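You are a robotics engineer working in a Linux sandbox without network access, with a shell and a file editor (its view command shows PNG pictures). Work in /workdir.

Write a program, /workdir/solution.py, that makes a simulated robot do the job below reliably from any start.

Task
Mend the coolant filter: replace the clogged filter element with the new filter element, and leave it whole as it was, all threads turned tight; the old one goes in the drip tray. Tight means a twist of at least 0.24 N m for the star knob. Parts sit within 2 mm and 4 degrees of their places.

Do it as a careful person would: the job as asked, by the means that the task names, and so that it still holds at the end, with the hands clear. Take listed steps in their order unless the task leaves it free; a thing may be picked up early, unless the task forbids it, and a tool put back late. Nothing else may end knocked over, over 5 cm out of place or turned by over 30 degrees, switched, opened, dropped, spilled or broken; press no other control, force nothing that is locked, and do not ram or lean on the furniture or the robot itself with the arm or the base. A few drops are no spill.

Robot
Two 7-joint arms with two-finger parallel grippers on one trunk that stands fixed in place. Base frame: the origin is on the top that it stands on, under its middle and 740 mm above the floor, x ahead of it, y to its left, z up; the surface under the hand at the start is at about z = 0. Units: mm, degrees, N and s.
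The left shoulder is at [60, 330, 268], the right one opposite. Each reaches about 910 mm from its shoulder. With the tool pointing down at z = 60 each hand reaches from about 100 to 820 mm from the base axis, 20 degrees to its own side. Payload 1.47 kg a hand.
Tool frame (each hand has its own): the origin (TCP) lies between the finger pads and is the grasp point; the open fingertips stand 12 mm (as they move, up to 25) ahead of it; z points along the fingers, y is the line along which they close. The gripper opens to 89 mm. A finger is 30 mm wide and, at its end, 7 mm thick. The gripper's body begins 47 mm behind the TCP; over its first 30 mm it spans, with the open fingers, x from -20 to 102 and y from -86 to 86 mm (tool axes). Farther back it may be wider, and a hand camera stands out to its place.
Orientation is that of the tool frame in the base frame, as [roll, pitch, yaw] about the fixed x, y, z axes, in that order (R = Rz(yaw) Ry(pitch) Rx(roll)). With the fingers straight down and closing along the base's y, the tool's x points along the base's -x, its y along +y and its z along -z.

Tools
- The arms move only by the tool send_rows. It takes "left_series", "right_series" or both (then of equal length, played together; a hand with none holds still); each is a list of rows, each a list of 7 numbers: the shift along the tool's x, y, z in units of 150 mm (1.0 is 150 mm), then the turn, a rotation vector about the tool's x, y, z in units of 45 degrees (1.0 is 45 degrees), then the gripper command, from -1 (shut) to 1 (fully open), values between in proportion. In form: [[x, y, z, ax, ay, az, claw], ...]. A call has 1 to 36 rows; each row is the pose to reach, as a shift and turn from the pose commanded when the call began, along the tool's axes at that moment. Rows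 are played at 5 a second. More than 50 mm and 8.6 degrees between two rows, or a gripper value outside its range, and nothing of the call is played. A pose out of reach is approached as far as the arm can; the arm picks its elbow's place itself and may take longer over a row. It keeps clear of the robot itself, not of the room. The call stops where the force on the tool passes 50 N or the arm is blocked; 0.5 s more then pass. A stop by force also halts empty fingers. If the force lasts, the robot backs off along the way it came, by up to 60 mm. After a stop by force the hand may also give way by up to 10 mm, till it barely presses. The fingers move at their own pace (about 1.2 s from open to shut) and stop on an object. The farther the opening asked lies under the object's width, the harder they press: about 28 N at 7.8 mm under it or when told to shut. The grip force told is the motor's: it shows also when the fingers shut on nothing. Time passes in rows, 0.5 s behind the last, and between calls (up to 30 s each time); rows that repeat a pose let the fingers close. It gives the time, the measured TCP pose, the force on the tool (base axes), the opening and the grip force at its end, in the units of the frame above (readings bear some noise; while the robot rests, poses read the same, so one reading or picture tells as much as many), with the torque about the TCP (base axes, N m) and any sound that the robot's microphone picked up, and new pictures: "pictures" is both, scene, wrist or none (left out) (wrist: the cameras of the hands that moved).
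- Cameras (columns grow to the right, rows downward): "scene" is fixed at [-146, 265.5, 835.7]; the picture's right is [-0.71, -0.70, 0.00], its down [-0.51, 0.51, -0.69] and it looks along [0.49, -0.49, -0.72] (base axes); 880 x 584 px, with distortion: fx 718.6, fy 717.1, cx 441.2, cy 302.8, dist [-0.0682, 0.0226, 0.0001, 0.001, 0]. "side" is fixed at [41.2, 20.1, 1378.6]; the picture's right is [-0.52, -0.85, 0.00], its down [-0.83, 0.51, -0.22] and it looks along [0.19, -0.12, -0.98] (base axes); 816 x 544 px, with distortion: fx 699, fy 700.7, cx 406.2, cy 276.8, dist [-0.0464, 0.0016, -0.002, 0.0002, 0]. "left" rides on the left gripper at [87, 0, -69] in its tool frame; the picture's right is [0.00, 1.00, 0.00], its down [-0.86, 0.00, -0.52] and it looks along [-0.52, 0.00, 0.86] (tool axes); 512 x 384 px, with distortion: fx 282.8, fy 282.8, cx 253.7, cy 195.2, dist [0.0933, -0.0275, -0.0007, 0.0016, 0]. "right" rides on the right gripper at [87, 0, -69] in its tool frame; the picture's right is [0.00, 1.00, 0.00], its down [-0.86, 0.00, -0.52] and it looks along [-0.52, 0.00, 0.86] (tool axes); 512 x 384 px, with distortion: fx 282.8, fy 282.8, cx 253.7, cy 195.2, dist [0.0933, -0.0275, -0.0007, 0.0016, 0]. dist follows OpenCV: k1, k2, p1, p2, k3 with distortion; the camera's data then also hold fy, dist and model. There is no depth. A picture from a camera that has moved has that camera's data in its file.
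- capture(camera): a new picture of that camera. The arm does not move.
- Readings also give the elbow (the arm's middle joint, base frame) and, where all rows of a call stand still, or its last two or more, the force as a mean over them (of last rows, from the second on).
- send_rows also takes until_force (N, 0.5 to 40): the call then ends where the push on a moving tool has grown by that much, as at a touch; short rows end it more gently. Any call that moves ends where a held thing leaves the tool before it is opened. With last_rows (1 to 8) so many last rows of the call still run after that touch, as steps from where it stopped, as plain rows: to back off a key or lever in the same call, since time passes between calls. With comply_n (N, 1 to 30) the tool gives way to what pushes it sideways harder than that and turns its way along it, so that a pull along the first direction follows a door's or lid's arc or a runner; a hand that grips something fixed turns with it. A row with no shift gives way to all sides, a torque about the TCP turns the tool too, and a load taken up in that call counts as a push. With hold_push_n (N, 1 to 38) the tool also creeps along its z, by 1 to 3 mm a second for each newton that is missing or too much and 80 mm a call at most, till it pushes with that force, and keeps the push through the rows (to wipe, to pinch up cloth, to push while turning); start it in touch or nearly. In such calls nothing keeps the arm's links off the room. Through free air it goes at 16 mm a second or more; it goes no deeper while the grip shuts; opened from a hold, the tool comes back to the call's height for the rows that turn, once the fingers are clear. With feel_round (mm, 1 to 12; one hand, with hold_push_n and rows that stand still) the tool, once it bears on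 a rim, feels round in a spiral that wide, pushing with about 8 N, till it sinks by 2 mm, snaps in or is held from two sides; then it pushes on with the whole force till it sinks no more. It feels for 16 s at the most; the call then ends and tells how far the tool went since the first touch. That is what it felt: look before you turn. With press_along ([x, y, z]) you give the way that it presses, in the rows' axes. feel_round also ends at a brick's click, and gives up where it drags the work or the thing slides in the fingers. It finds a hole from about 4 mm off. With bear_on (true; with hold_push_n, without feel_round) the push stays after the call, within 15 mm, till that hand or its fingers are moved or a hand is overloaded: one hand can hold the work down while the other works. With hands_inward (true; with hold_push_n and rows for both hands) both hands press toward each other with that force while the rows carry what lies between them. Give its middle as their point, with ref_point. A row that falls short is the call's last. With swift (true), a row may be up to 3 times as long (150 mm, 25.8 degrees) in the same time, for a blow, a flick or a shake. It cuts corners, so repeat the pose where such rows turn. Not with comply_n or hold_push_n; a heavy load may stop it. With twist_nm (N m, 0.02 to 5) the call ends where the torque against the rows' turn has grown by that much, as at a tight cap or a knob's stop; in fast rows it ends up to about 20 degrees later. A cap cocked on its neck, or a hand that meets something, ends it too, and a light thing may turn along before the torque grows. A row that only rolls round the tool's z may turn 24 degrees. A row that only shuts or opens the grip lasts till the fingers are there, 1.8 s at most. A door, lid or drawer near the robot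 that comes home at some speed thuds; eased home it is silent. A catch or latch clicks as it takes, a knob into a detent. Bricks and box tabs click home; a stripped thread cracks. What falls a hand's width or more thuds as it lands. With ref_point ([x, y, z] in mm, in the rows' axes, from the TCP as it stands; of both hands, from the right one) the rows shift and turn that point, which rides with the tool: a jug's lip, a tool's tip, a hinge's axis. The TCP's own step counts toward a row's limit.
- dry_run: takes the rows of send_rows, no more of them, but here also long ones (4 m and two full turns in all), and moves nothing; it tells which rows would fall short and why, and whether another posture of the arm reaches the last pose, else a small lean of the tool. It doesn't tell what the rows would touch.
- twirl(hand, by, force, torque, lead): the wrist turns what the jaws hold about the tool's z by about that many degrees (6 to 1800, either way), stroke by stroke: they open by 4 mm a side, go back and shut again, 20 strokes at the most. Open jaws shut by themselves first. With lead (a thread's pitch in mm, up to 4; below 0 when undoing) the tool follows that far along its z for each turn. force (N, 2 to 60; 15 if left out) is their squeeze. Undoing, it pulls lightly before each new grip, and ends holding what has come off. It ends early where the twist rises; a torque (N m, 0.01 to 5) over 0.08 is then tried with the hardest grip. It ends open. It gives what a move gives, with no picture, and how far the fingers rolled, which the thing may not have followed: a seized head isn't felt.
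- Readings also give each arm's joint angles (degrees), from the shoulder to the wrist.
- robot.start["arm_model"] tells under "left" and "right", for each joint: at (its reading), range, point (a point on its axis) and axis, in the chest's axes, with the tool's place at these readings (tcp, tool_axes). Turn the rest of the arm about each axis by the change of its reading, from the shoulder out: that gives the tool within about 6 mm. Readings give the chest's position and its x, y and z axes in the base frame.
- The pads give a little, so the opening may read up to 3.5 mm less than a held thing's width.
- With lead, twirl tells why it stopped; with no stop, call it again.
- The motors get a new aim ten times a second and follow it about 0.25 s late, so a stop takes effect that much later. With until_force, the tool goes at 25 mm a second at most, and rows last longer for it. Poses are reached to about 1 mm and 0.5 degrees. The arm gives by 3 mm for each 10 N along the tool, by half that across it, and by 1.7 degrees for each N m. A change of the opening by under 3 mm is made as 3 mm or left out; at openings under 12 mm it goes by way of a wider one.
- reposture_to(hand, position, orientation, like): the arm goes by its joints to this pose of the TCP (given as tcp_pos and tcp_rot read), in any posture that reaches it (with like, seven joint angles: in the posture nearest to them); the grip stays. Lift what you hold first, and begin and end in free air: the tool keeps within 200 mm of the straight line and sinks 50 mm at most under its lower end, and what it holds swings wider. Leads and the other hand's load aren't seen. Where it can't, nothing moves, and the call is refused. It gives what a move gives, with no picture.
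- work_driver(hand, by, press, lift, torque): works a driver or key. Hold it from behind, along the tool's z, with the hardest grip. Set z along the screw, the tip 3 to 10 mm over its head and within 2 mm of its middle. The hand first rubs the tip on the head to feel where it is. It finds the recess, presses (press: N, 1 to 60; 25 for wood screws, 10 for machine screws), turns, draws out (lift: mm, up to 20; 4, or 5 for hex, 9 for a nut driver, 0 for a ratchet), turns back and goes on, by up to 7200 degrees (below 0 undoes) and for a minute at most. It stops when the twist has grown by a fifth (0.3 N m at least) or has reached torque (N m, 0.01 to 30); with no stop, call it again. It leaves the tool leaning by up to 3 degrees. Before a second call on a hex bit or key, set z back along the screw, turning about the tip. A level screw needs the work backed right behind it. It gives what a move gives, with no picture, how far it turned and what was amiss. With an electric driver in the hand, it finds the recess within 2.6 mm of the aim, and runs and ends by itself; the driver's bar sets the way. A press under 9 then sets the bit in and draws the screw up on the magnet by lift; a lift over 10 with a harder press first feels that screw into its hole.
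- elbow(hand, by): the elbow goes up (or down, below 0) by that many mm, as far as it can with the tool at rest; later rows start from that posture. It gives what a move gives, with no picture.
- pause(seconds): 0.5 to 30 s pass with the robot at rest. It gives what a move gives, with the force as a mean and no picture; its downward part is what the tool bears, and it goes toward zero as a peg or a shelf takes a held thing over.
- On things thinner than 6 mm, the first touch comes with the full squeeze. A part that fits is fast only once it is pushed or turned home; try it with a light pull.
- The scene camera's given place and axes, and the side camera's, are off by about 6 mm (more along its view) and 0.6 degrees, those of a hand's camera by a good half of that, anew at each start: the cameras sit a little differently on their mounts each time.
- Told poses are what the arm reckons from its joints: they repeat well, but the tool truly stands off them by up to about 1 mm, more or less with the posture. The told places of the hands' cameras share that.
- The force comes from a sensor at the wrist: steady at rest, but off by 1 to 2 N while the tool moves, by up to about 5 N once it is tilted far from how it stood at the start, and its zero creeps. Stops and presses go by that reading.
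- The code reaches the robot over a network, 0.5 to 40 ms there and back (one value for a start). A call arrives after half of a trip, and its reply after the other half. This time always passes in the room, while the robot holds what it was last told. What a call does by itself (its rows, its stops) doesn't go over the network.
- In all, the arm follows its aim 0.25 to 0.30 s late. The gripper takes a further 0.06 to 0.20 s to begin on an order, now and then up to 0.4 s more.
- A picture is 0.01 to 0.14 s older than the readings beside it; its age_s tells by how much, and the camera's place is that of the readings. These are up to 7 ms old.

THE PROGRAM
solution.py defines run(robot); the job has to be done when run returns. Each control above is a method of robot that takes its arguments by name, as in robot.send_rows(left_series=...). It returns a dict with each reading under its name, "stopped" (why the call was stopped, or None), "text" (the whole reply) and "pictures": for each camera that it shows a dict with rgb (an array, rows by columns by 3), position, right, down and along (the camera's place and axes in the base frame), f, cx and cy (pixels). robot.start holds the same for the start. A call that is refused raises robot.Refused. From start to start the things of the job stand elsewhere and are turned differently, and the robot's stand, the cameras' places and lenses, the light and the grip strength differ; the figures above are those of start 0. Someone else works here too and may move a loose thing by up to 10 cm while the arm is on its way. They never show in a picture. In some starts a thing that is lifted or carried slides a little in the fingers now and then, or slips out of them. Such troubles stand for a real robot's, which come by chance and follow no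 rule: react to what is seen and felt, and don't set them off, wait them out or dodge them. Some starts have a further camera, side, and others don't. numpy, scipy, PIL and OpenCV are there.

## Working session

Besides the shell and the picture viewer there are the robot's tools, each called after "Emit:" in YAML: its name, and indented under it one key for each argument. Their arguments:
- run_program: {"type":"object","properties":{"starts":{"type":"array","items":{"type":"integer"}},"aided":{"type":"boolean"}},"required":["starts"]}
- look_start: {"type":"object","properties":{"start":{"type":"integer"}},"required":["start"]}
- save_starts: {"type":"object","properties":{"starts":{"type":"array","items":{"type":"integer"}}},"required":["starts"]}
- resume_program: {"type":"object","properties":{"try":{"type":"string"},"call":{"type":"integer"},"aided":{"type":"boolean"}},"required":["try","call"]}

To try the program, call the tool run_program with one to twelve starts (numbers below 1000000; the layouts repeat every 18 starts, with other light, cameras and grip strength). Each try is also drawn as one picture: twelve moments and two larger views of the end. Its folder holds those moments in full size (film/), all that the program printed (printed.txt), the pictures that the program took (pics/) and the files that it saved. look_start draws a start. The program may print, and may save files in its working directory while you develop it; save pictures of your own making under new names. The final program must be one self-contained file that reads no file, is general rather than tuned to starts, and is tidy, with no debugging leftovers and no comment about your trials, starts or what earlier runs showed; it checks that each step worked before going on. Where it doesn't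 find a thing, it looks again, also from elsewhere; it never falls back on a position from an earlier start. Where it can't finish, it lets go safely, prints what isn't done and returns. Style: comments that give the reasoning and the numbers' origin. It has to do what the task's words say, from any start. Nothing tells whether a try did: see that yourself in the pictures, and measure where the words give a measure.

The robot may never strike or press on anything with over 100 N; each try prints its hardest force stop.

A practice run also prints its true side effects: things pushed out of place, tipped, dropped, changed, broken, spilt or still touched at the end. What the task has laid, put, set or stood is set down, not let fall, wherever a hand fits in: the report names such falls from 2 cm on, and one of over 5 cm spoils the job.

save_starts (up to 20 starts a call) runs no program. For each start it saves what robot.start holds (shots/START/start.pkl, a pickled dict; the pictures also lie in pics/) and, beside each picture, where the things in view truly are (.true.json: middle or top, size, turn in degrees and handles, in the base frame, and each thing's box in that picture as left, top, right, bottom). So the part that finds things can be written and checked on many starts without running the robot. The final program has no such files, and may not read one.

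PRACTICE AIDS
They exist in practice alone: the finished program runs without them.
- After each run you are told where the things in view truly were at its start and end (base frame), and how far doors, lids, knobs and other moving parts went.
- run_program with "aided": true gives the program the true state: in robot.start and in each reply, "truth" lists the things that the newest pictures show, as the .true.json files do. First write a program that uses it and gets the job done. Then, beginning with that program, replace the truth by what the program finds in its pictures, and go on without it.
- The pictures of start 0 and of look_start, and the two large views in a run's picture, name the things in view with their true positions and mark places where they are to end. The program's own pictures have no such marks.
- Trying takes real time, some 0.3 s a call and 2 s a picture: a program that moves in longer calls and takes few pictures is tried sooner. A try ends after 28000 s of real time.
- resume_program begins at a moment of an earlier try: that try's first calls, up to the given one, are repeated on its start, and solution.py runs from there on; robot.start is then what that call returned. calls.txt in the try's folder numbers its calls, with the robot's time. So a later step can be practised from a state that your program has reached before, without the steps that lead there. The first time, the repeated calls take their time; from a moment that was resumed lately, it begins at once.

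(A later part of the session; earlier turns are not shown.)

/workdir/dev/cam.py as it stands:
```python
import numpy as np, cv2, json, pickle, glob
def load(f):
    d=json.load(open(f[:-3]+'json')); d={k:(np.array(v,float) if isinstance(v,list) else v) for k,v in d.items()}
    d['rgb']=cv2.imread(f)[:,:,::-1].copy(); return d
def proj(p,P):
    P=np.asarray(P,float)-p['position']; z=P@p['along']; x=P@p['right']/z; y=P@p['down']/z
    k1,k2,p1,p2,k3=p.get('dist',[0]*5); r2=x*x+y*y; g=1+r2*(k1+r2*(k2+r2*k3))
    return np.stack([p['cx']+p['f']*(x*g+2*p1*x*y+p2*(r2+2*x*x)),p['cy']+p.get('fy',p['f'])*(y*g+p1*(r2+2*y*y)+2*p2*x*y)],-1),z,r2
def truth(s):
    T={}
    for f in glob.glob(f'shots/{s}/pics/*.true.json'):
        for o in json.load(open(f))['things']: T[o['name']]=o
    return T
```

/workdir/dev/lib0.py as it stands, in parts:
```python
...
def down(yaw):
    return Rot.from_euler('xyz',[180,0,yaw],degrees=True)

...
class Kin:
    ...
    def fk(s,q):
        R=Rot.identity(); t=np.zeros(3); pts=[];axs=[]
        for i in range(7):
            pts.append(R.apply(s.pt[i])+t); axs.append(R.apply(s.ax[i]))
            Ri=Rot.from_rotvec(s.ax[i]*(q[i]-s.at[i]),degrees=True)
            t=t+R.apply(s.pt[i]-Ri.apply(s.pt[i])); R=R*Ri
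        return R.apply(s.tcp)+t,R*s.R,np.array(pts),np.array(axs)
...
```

View /workdir/v/a.png

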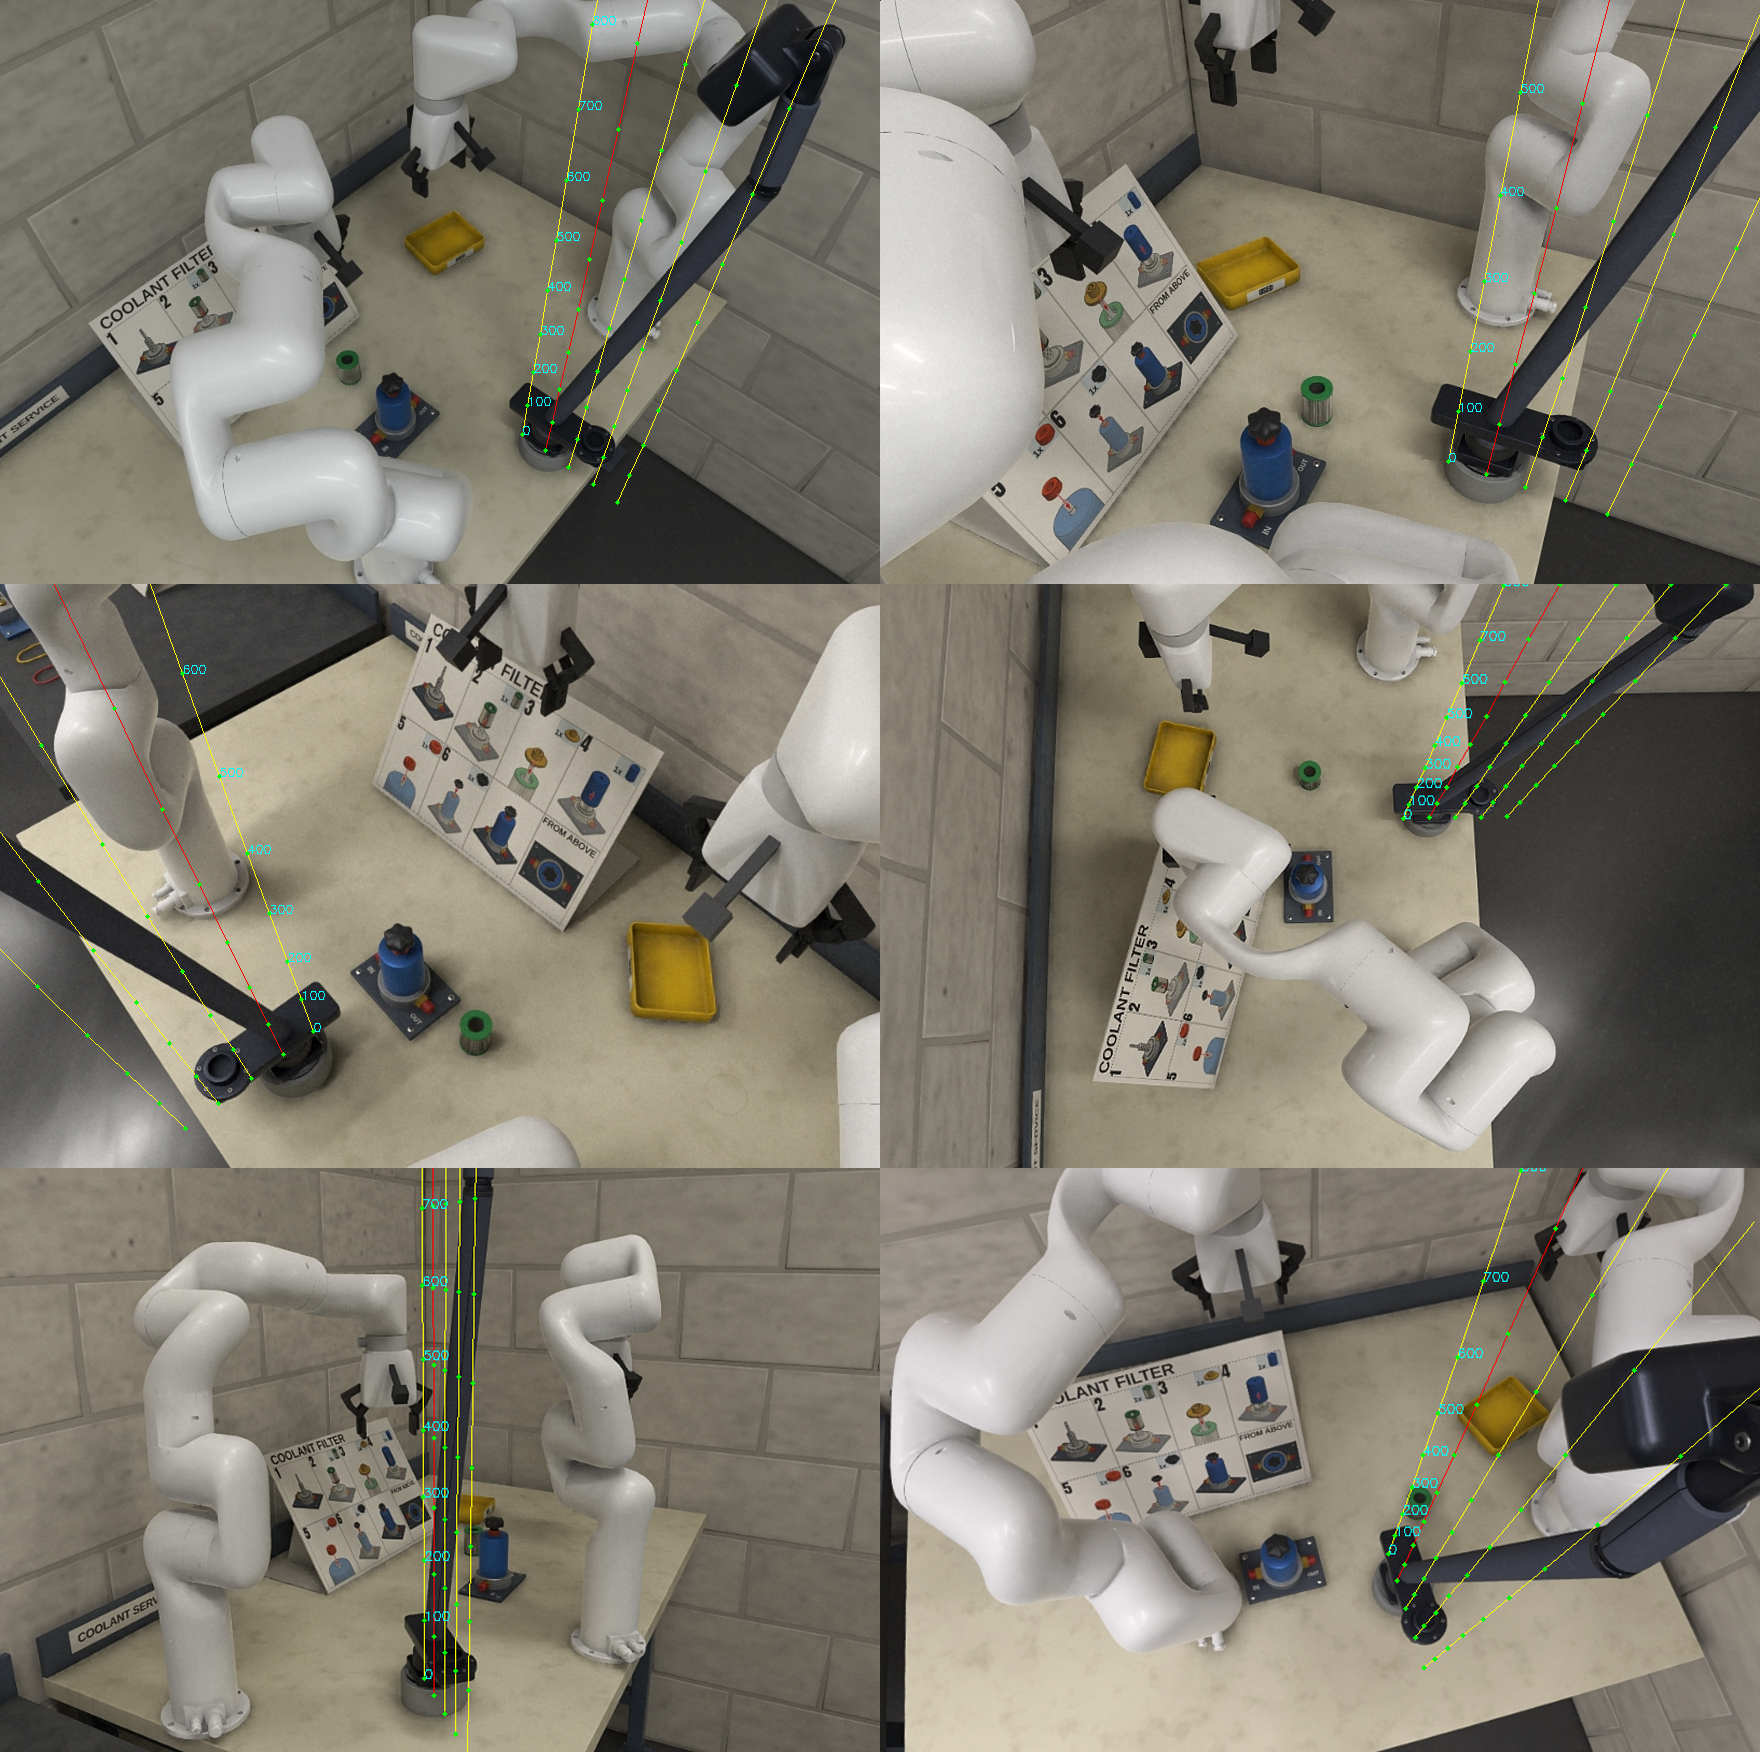

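```bash
cd /workdir; python3 - <<'E'
import sys; sys.path.insert(0,'dev')
from lib0 import *
from scipy.optimize import least_squares
np.set_printoptions(precision=1,suppress=True,linewidth=150)
d=pickle.load(open('shots/0/start.pkl','rb'))
k=Kin(d,'right')
D=[([-52.3,-45.6,18.1,124,13,99.9,142.6],[-4.4,-55.7,14.0,136.9,11.4,97.8,64.8]),
([-4.4,-55.7,14.0,136.9,11.4,97.8,64.8],[-2.0,-50.8,52.4,133.3,38.2,85.0,93.3]),
([-2.0,-50.8,52.4,133.3,38.2,85.0,93.3],[-2.1,-51.0,61.7,143.3,45.7,73.3,90.9]),
([-2.1,-51.0,61.7,143.3,45.7,73.3,90.9],[6.2,-41.4,57.1,144.4,37.3,66.2,47.9]),
([6.2,-41.4,57.1,144.4,37.3,66.2,47.9],[15.6,-33.9,49.8,145.1,28.9,61.7,5.1]),
([15.6,-33.9,49.8,145.1,28.9,61.7,5.1],[26.7,-28.5,40.3,145.9,21.2,58.3,-38.3]),
([26.7,-28.5,40.3,145.9,21.2,58.3,-38.3],[16.7,-34.5,18.3,151.2,11.7,62.4,-63.5]),
([16.7,-34.5,18.3,151.2,11.7,62.4,-63.5],[14.0,-7.4,24.7,163.2,7.7,24.0,-58.5]),
]
def sim(q0,q1,W):
    q=np.array(q0,float); p0,R0,_,_=k.fk(q0); p1,R1,_,_=k.fk(q1); rv=(R1*R0.inv()).as_rotvec()
    for s in np.linspace(0,1,21)[1:]:
      for it in range(2):
        P,R,pts,axs=k.fk(q); e=np.r_[p0+s*(p1-p0)-P,200*(Rot.from_rotvec(rv*s)*R0*R.inv()).as_rotvec()]
        J=np.c_[np.cross(axs,P-pts),200*axs].T
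        q+=np.degrees(W*(np.linalg.pinv(J*W)@e))
    return q
for a,b in D: print(np.array(b),sim(a,b,np.ones(7)))
E
```

```text
[ -4.4 -55.7  14.  136.9  11.4  97.8  64.8] [ -4.2 -55.7  13.9 136.9  11.3  97.8  64.9]
[ -2.  -50.8  52.4 133.3  38.2  85.   93.3] [ -2.5 -51.3  52.6 133.2  38.6  85.4  92.9]
[ -2.1 -51.   61.7 143.3  45.7  73.3  90.9] [ -1.8 -50.6  61.6 143.3  45.4  73.   91.1]
[  6.2 -41.4  57.1 144.4  37.3  66.2  47.9] [  6.2 -41.4  57.1 144.4  37.3  66.2  47.9]
[ 15.6 -33.9  49.8 145.1  28.9  61.7   5.1] [ 15.8 -33.8  49.7 145.1  28.8  61.6   5.2]
[ 26.7 -28.5  40.3 145.9  21.2  58.3 -38.3] [ 25.8 -28.9  41.1 145.9  21.8  58.5 -38.8]
[ 16.7 -34.5  18.3 151.2  11.7  62.4 -63.5] [ 17.  -34.4  18.  151.2  11.5  62.4 -63.3]
[ 14.   -7.4  24.7 163.2   7.7  24.  -58.5] [ 13.2  -7.4  25.6 163.2   8.   24.  -58.7]
```

```bash
cd /workdir; python3 - <<'E'
import cv2,numpy as np
def crop(f,x,y,w=120,s=4):
    im=cv2.imread(f); return cv2.resize(im[max(y-w//2,0):max(y-w//2,0)+w,x-w//2:x+w//2],None,fx=s,fy=s,interpolation=cv2.INTER_CUBIC)
a='runs/004_start0/pics/%03d_right.png'; b='runs/005_start0/pics/%03d_right.png'
r1=[crop(a%46,245,235),crop(a%53,245,205),crop(a%60,240,322),crop(b%91,245,250)]
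r2=[crop(b%99,245,200),crop(b%105,245,290),crop(b%124,240,200),crop(b%124,240,320)]
r3=[crop(b%99,170,60),crop(b%124,260,70),crop(b%143,245,275),crop(b%85,420,200)]
cv2.imwrite('v/a.png',np.vstack([np.hstack(r) for r in(r1,r2,r3)]))
E
```

```text
(no output)
```

View /workdir/v/a.png

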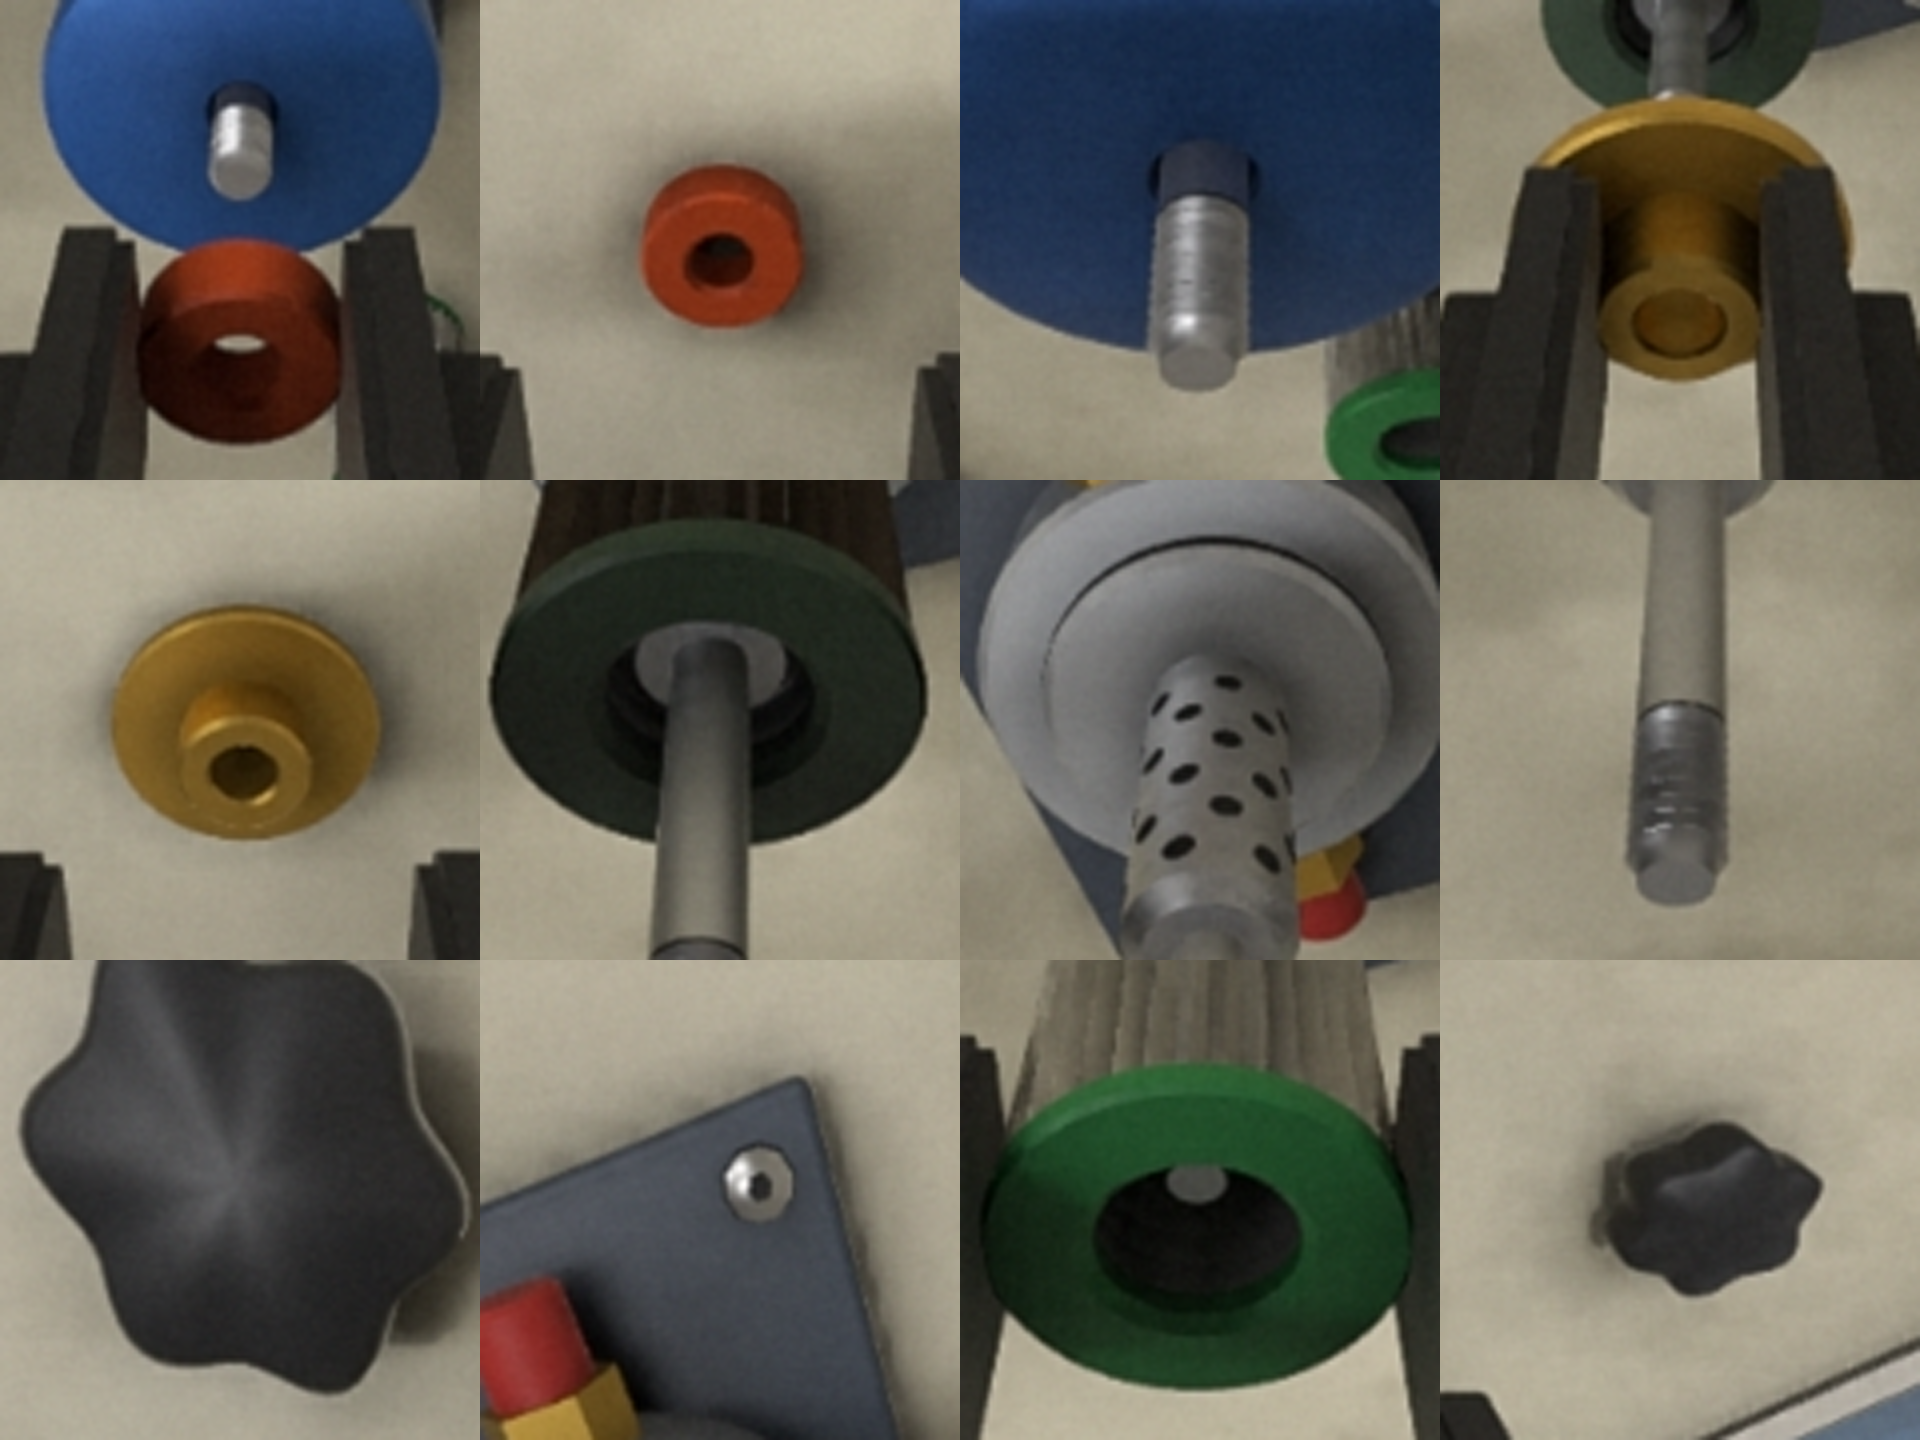

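```bash
cd /workdir; python3 - <<'E'
import sys; sys.path.insert(0,'dev')
from cam import *
from scipy.optimize import least_squares
# leaflet corners read from the montages: bottom-left, bottom-right, top-left, top-right
k=880/640; k2=816/640
obs=[(0,'scene',1,[(206.5,513),(404.5,315),(57,326.5),(313.5,146.5)]),
     (1,'scene',k,[(850-640,193),(980-640,187),(831-640,97),(982-640,92)]),
     (12,'scene',k,[(176,677-424),(339,636-424),(128,558-424),(323,518-424)]),
     (3,'scene',k,[(177,812-424),(344,679-424),(75,627-424),(283,535-424)]),
     (11,'side',k2,[(1522-1280,341),(1529-1280,177),(1404-1280,364),(1431-1280,153)]),
     (3,'side',k2,[None,(380,692-426),(509,457-426),(488,693-426)]),
     (15,'scene',k,[(272,997-848),(410,1099-848),(313,869-848),(482,970-848)])]
def frame(s):
    T=truth(s)['leaflet']; a=np.radians(T['yaw']+90); return np.array(T['centre'][:2]+[0]),np.array([np.cos(a),np.sin(a),0]),np.array([-np.sin(a),np.cos(a),0])
def res(x):
    r=[]
    for s,cam,kk,c in obs:
        o,ex,ey=frame(s); p=load(f'shots/{s}/pics/000_{cam}.png')
        P=[o+ex*x[0]+ey*210+[0,0,x[1]],o+ex*x[0]-ey*210+[0,0,x[1]],o+ex*x[2]+ey*210+[0,0,x[3]],o+ex*x[2]-ey*210+[0,0,x[3]]]
        d=np.array([proj(p,Pi)[0]-np.array(ci)*kk for Pi,ci in zip(P,c) if ci is not None]); r+=list((d-d.mean(0)*0.7).ravel())
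    return r
f=least_squares(res,[-96,0,60,265],loss='soft_l1'); print(f.x,np.std(f.fun))
x=f.x; L=np.hypot(x[2]-x[0],x[3]-x[1]); print(L,np.degrees(np.arctan2(x[3]-x[1],x[2]-x[0])))
out=[]
for s,cam in((3,'scene'),(12,'scene')):
    o,ex,ey=frame(s); p=load(f'shots/{s}/pics/000_{cam}.png')
    v,u=np.meshgrid(np.arange(320,-20,-.5),np.arange(230,-230,-.5),indexing='ij')
    P=o+ex*(-96+v[...,None]*0.5)+ey*u[...,None]+np.array([0,0,1])*v[...,None]*0.866
    q=proj(p,P)[0]; im=cv2.remap(p['rgb'][:,:,::-1],q[...,0].astype('f4'),q[...,1].astype('f4'),2)
    for g in range(-200,201,50): cv2.line(im,((230-g)*2,0),((230-g)*2,680),(255,0,255),1); cv2.putText(im,str(g),((230-g)*2,12),0,.45,(0,0,255))
    for g in range(0,301,50): cv2.line(im,(0,(320-g)*2),(920,(320-g)*2),(255,0,255),1); cv2.putText(im,str(g),(0,(320-g)*2),0,.45,(0,0,255))
    out.append(im)
cv2.imwrite('v/a.png',np.hstack(out))
E
```

```text
[-90.4560059    3.28240898  59.05109458 263.40148386] 3.1930800513913304
300.0238427406599 60.11125779422651
```

View /workdir/v/a.png

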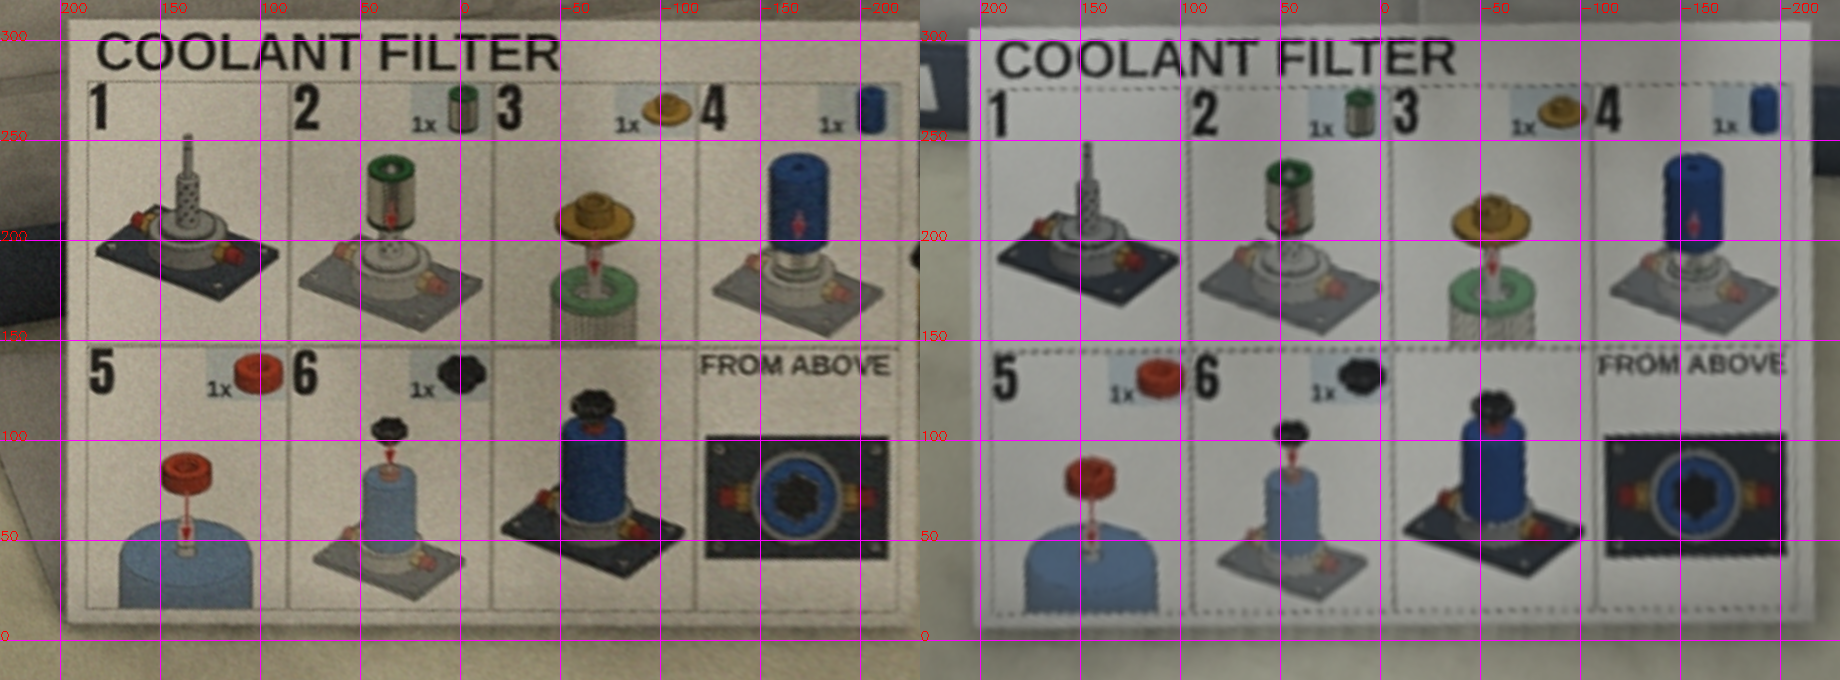

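```bash
cd /workdir; python3 - <<'E'
import sys; sys.path.insert(0,'dev')
from lib0 import *
from cam import truth
np.set_printoptions(precision=0,suppress=True,linewidth=150)
for s in range(18):
    T=truth(s); f=lambda n,k='centre':np.array(T[n][k][:2])
    S=np.array([60,-330]); L=np.array([60,330])
    print(s,'R-dist new %d filt %d tray %d'%tuple(np.linalg.norm(x-S) for x in(f('new filter element'),f('filter housing'),f('tray','top'))),'L-dist new %d filt %d'%tuple(np.linalg.norm(x-L) for x in(f('new filter element'),f('filter housing'))),'new-filt %d'%np.linalg.norm(f('new filter element')-f('filter housing')))
d=pickle.load(open('shots/0/start.pkl','rb'))
k=Kin(d,'right')
def ik(p,q,fix):
    q=np.array(q,float); free=[i for i in range(7) if i!=fix]
    for it in range(80):
        P,R,pts,axs=k.fk(q); e=np.r_[p-P,200*(down(0)*R.inv()).as_rotvec()]
        if np.abs(e).max()<0.05: break
        J=np.c_[np.cross(axs,P-pts),200*axs][free].T
        q[free]+=np.clip(np.degrees(np.linalg.solve(J.T@J+np.eye(6),J.T@e)),-10,10)
    return q,np.abs(e).max()
for r in (171,140):
  for z in (64,220):
    p=np.array([60+r,-330,z]); q,e=k.ik(p,0)
    for j1 in range(0,181,15):
        q[0]=j1; q,e=ik(p,q,0); pts=k.fk(q)[2]; print(r,z,q,round(e,1),pts[3]-[60,-330,0],pts[4]-[60,-330,0]) if j1%30==0 else 0
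    q,e=ik(p,[0,0,0,150,175,-30,180],4); print('flip',q,e)
E
```

```text
0 R-dist new 232 filt 341 tray 421 L-dist new 517 filt 360 new-filt 157
1 R-dist new 485 filt 499 tray 404 L-dist new 204 filt 254 new-filt 78
2 R-dist new 543 filt 499 tray 394 L-dist new 371 filt 254 new-filt 137
3 R-dist new 506 filt 499 tray 566 L-dist new 352 filt 254 new-filt 104
4 R-dist new 519 filt 533 tray 395 L-dist new 354 filt 184 new-filt 176
5 R-dist new 372 filt 499 tray 405 L-dist new 368 filt 254 new-filt 138
6 R-dist new 170 filt 295 tray 324 L-dist new 521 filt 408 new-filt 128
7 R-dist new 306 filt 499 tray 465 L-dist new 431 filt 254 new-filt 210
8 R-dist new 230 filt 302 tray 467 L-dist new 679 filt 631 new-filt 95
9 R-dist new 198 filt 341 tray 405 L-dist new 467 filt 360 new-filt 149
10 R-dist new 468 filt 302 tray 710 L-dist new 746 filt 631 new-filt 177
11 R-dist new 185 filt 250 tray 344 L-dist new 588 filt 456 new-filt 132
12 R-dist new 272 filt 407 tray 489 L-dist new 485 filt 336 new-filt 162
13 R-dist new 414 filt 475 tray 242 L-dist new 321 filt 202 new-filt 127
14 R-dist new 270 filt 520 tray 214 L-dist new 405 filt 141 new-filt 264
15 R-dist new 240 filt 341 tray 421 L-dist new 484 filt 360 new-filt 125
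16 R-dist new 287 filt 388 tray 338 L-dist new 441 filt 313 new-filt 128
17 R-dist new 263 filt 236 tray 678 L-dist new 489 filt 603 new-filt 113
171 64 [  0. -57.   0. 187.   0.  50.  -0.] 0.0 [-217.    0.  472.] [ 95.   0. 311.]
171 64 [ 30. -70. -54. 183. -55.  68.  33.] 0.0 [-208. -169.  397.] [107. -41. 311.]
171 64 [  60. -118.  -93.  178.  -93.  117.   58.] 33.6 [ -84. -250.  130.] [144. -31. 283.]
171 64 [  90. -118.  -93.  178.  -93.  117.   89.] 118.2 [  52. -258.  130.] [139.  46. 283.]
171 64 [ 120. -118.  -93.  191.  -93.  117.  144.] 163.2 [ 174. -198.  130.] [ 27.  77. 292.]
171 64 [ 150. -138.  -93.  195.  -93.  117.  181.] 293.5 [195. -52.  50.] [-16.  55. 309.]
171 64 [ 180. -169.   -0.  158.   -0.  191.  180.] 0.0 [105.   0. -10.] [247.  -0. 311.]
flip [ 18. -10. -16. 158. 175. -31. 187.] 2.1908916402455843e-05
171 220 [  0. -69.   0. 164.   0.  84.  -0.] 0.0 [-254.    0.  424.] [ 95.   0. 467.]
171 220 [ 30. -73. -20. 163. -19.  89.  24.] 0.0 [-222. -149.  399.] [102. -31. 467.]
171 220 [ 60. -88. -34. 161. -35. 104.  49.] 0.0 [-121. -267.  322.] [121. -57. 467.]
171 220 [  90. -108.  -35.  157.  -43.  126.   74.] 0.0 [  30. -292.  220.] [150. -73. 467.]
171 220 [ 120. -123.  -26.  153.  -41.  146.   99.] 0.0 [ 156. -225.  150.] [183. -75. 467.]
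171 220 [ 150. -129.  -12.  148.  -27.  160.  131.] 0.0 [ 229. -120.  122.] [221. -57. 467.]
171 220 [ 180. -131.   -0.  145.   -0.  166.  180.] 0.0 [256.  -0. 116.] [247.   0. 467.]
flip [ 14. -29.  -9. 145. 175. -64. 188.] 0.00043675417232791336
140 64 [  0. -83.   0. 193.   0.  70.  -0.] 0.0 [-284.    0.  357.] [ 64.   0. 311.]
140 64 [  30. -108.  -72.  188.  -69.  105.   37.] 0.0 [-221. -185.  195.] [ 80. -46. 311.]
140 64 [  60. -128.  -92.  182.  -89.  125.   61.] 60.5 [ -70. -226.   88.] [123. -21. 298.]
140 64 [  90. -128.  -92.  182.  -89.  125.   68.] 141.2 [  52. -231.   88.] [118.  43. 298.]
140 64 [ 120. -128.  -92.  185.  -89.  125.   86.] 203.6 [ 161. -174.   88.] [ 62.  88. 300.]
140 64 [ 150. -128.  -92.  188.  -89.  125.  122.] 234.7 [226. -70.  88.] [  1.  94. 301.]
140 64 [ 180. -128.  -92.  188.  -89.  125.  159.] 263.3 [231.  52.  88.] [-46.  82. 301.]
flip [ 12. -16. -10. 164. 175. -31. 187.] 6.238816512362217e-05
140 220 [  0. -78.   0. 167.   0.  92.  -0.] 0.0 [-276.    0.  379.] [ 64.   0. 467.]
140 220 [ 30. -83. -18. 166. -18.  96.  26.] 0.0 [-238. -156.  356.] [ 71. -33. 467.]
140 220 [ 60. -95. -29. 163. -31. 110.  51.] 0.0 [-126. -269.  289.] [ 92. -59. 467.]
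140 220 [  90. -111.  -30.  159.  -37.  128.   77.] 0.0 [  26. -290.  208.] [123. -74. 467.]
140 220 [ 120. -123.  -22.  156.  -33.  144.  104.] 0.0 [ 154. -226.  151.] [159. -74. 467.]
140 220 [ 150. -129.  -11.  152.  -21.  156.  137.] 0.0 [ 231. -122.  125.] [196. -52. 467.]
140 220 [ 180. -130.   -0.  150.   -0.  161.  180.] 0.0 [257.  -0. 118.] [216.  -0. 467.]
flip [ 14. -36.  -8. 150. 175. -66. 190.] 2.4320852525677224e-05
```

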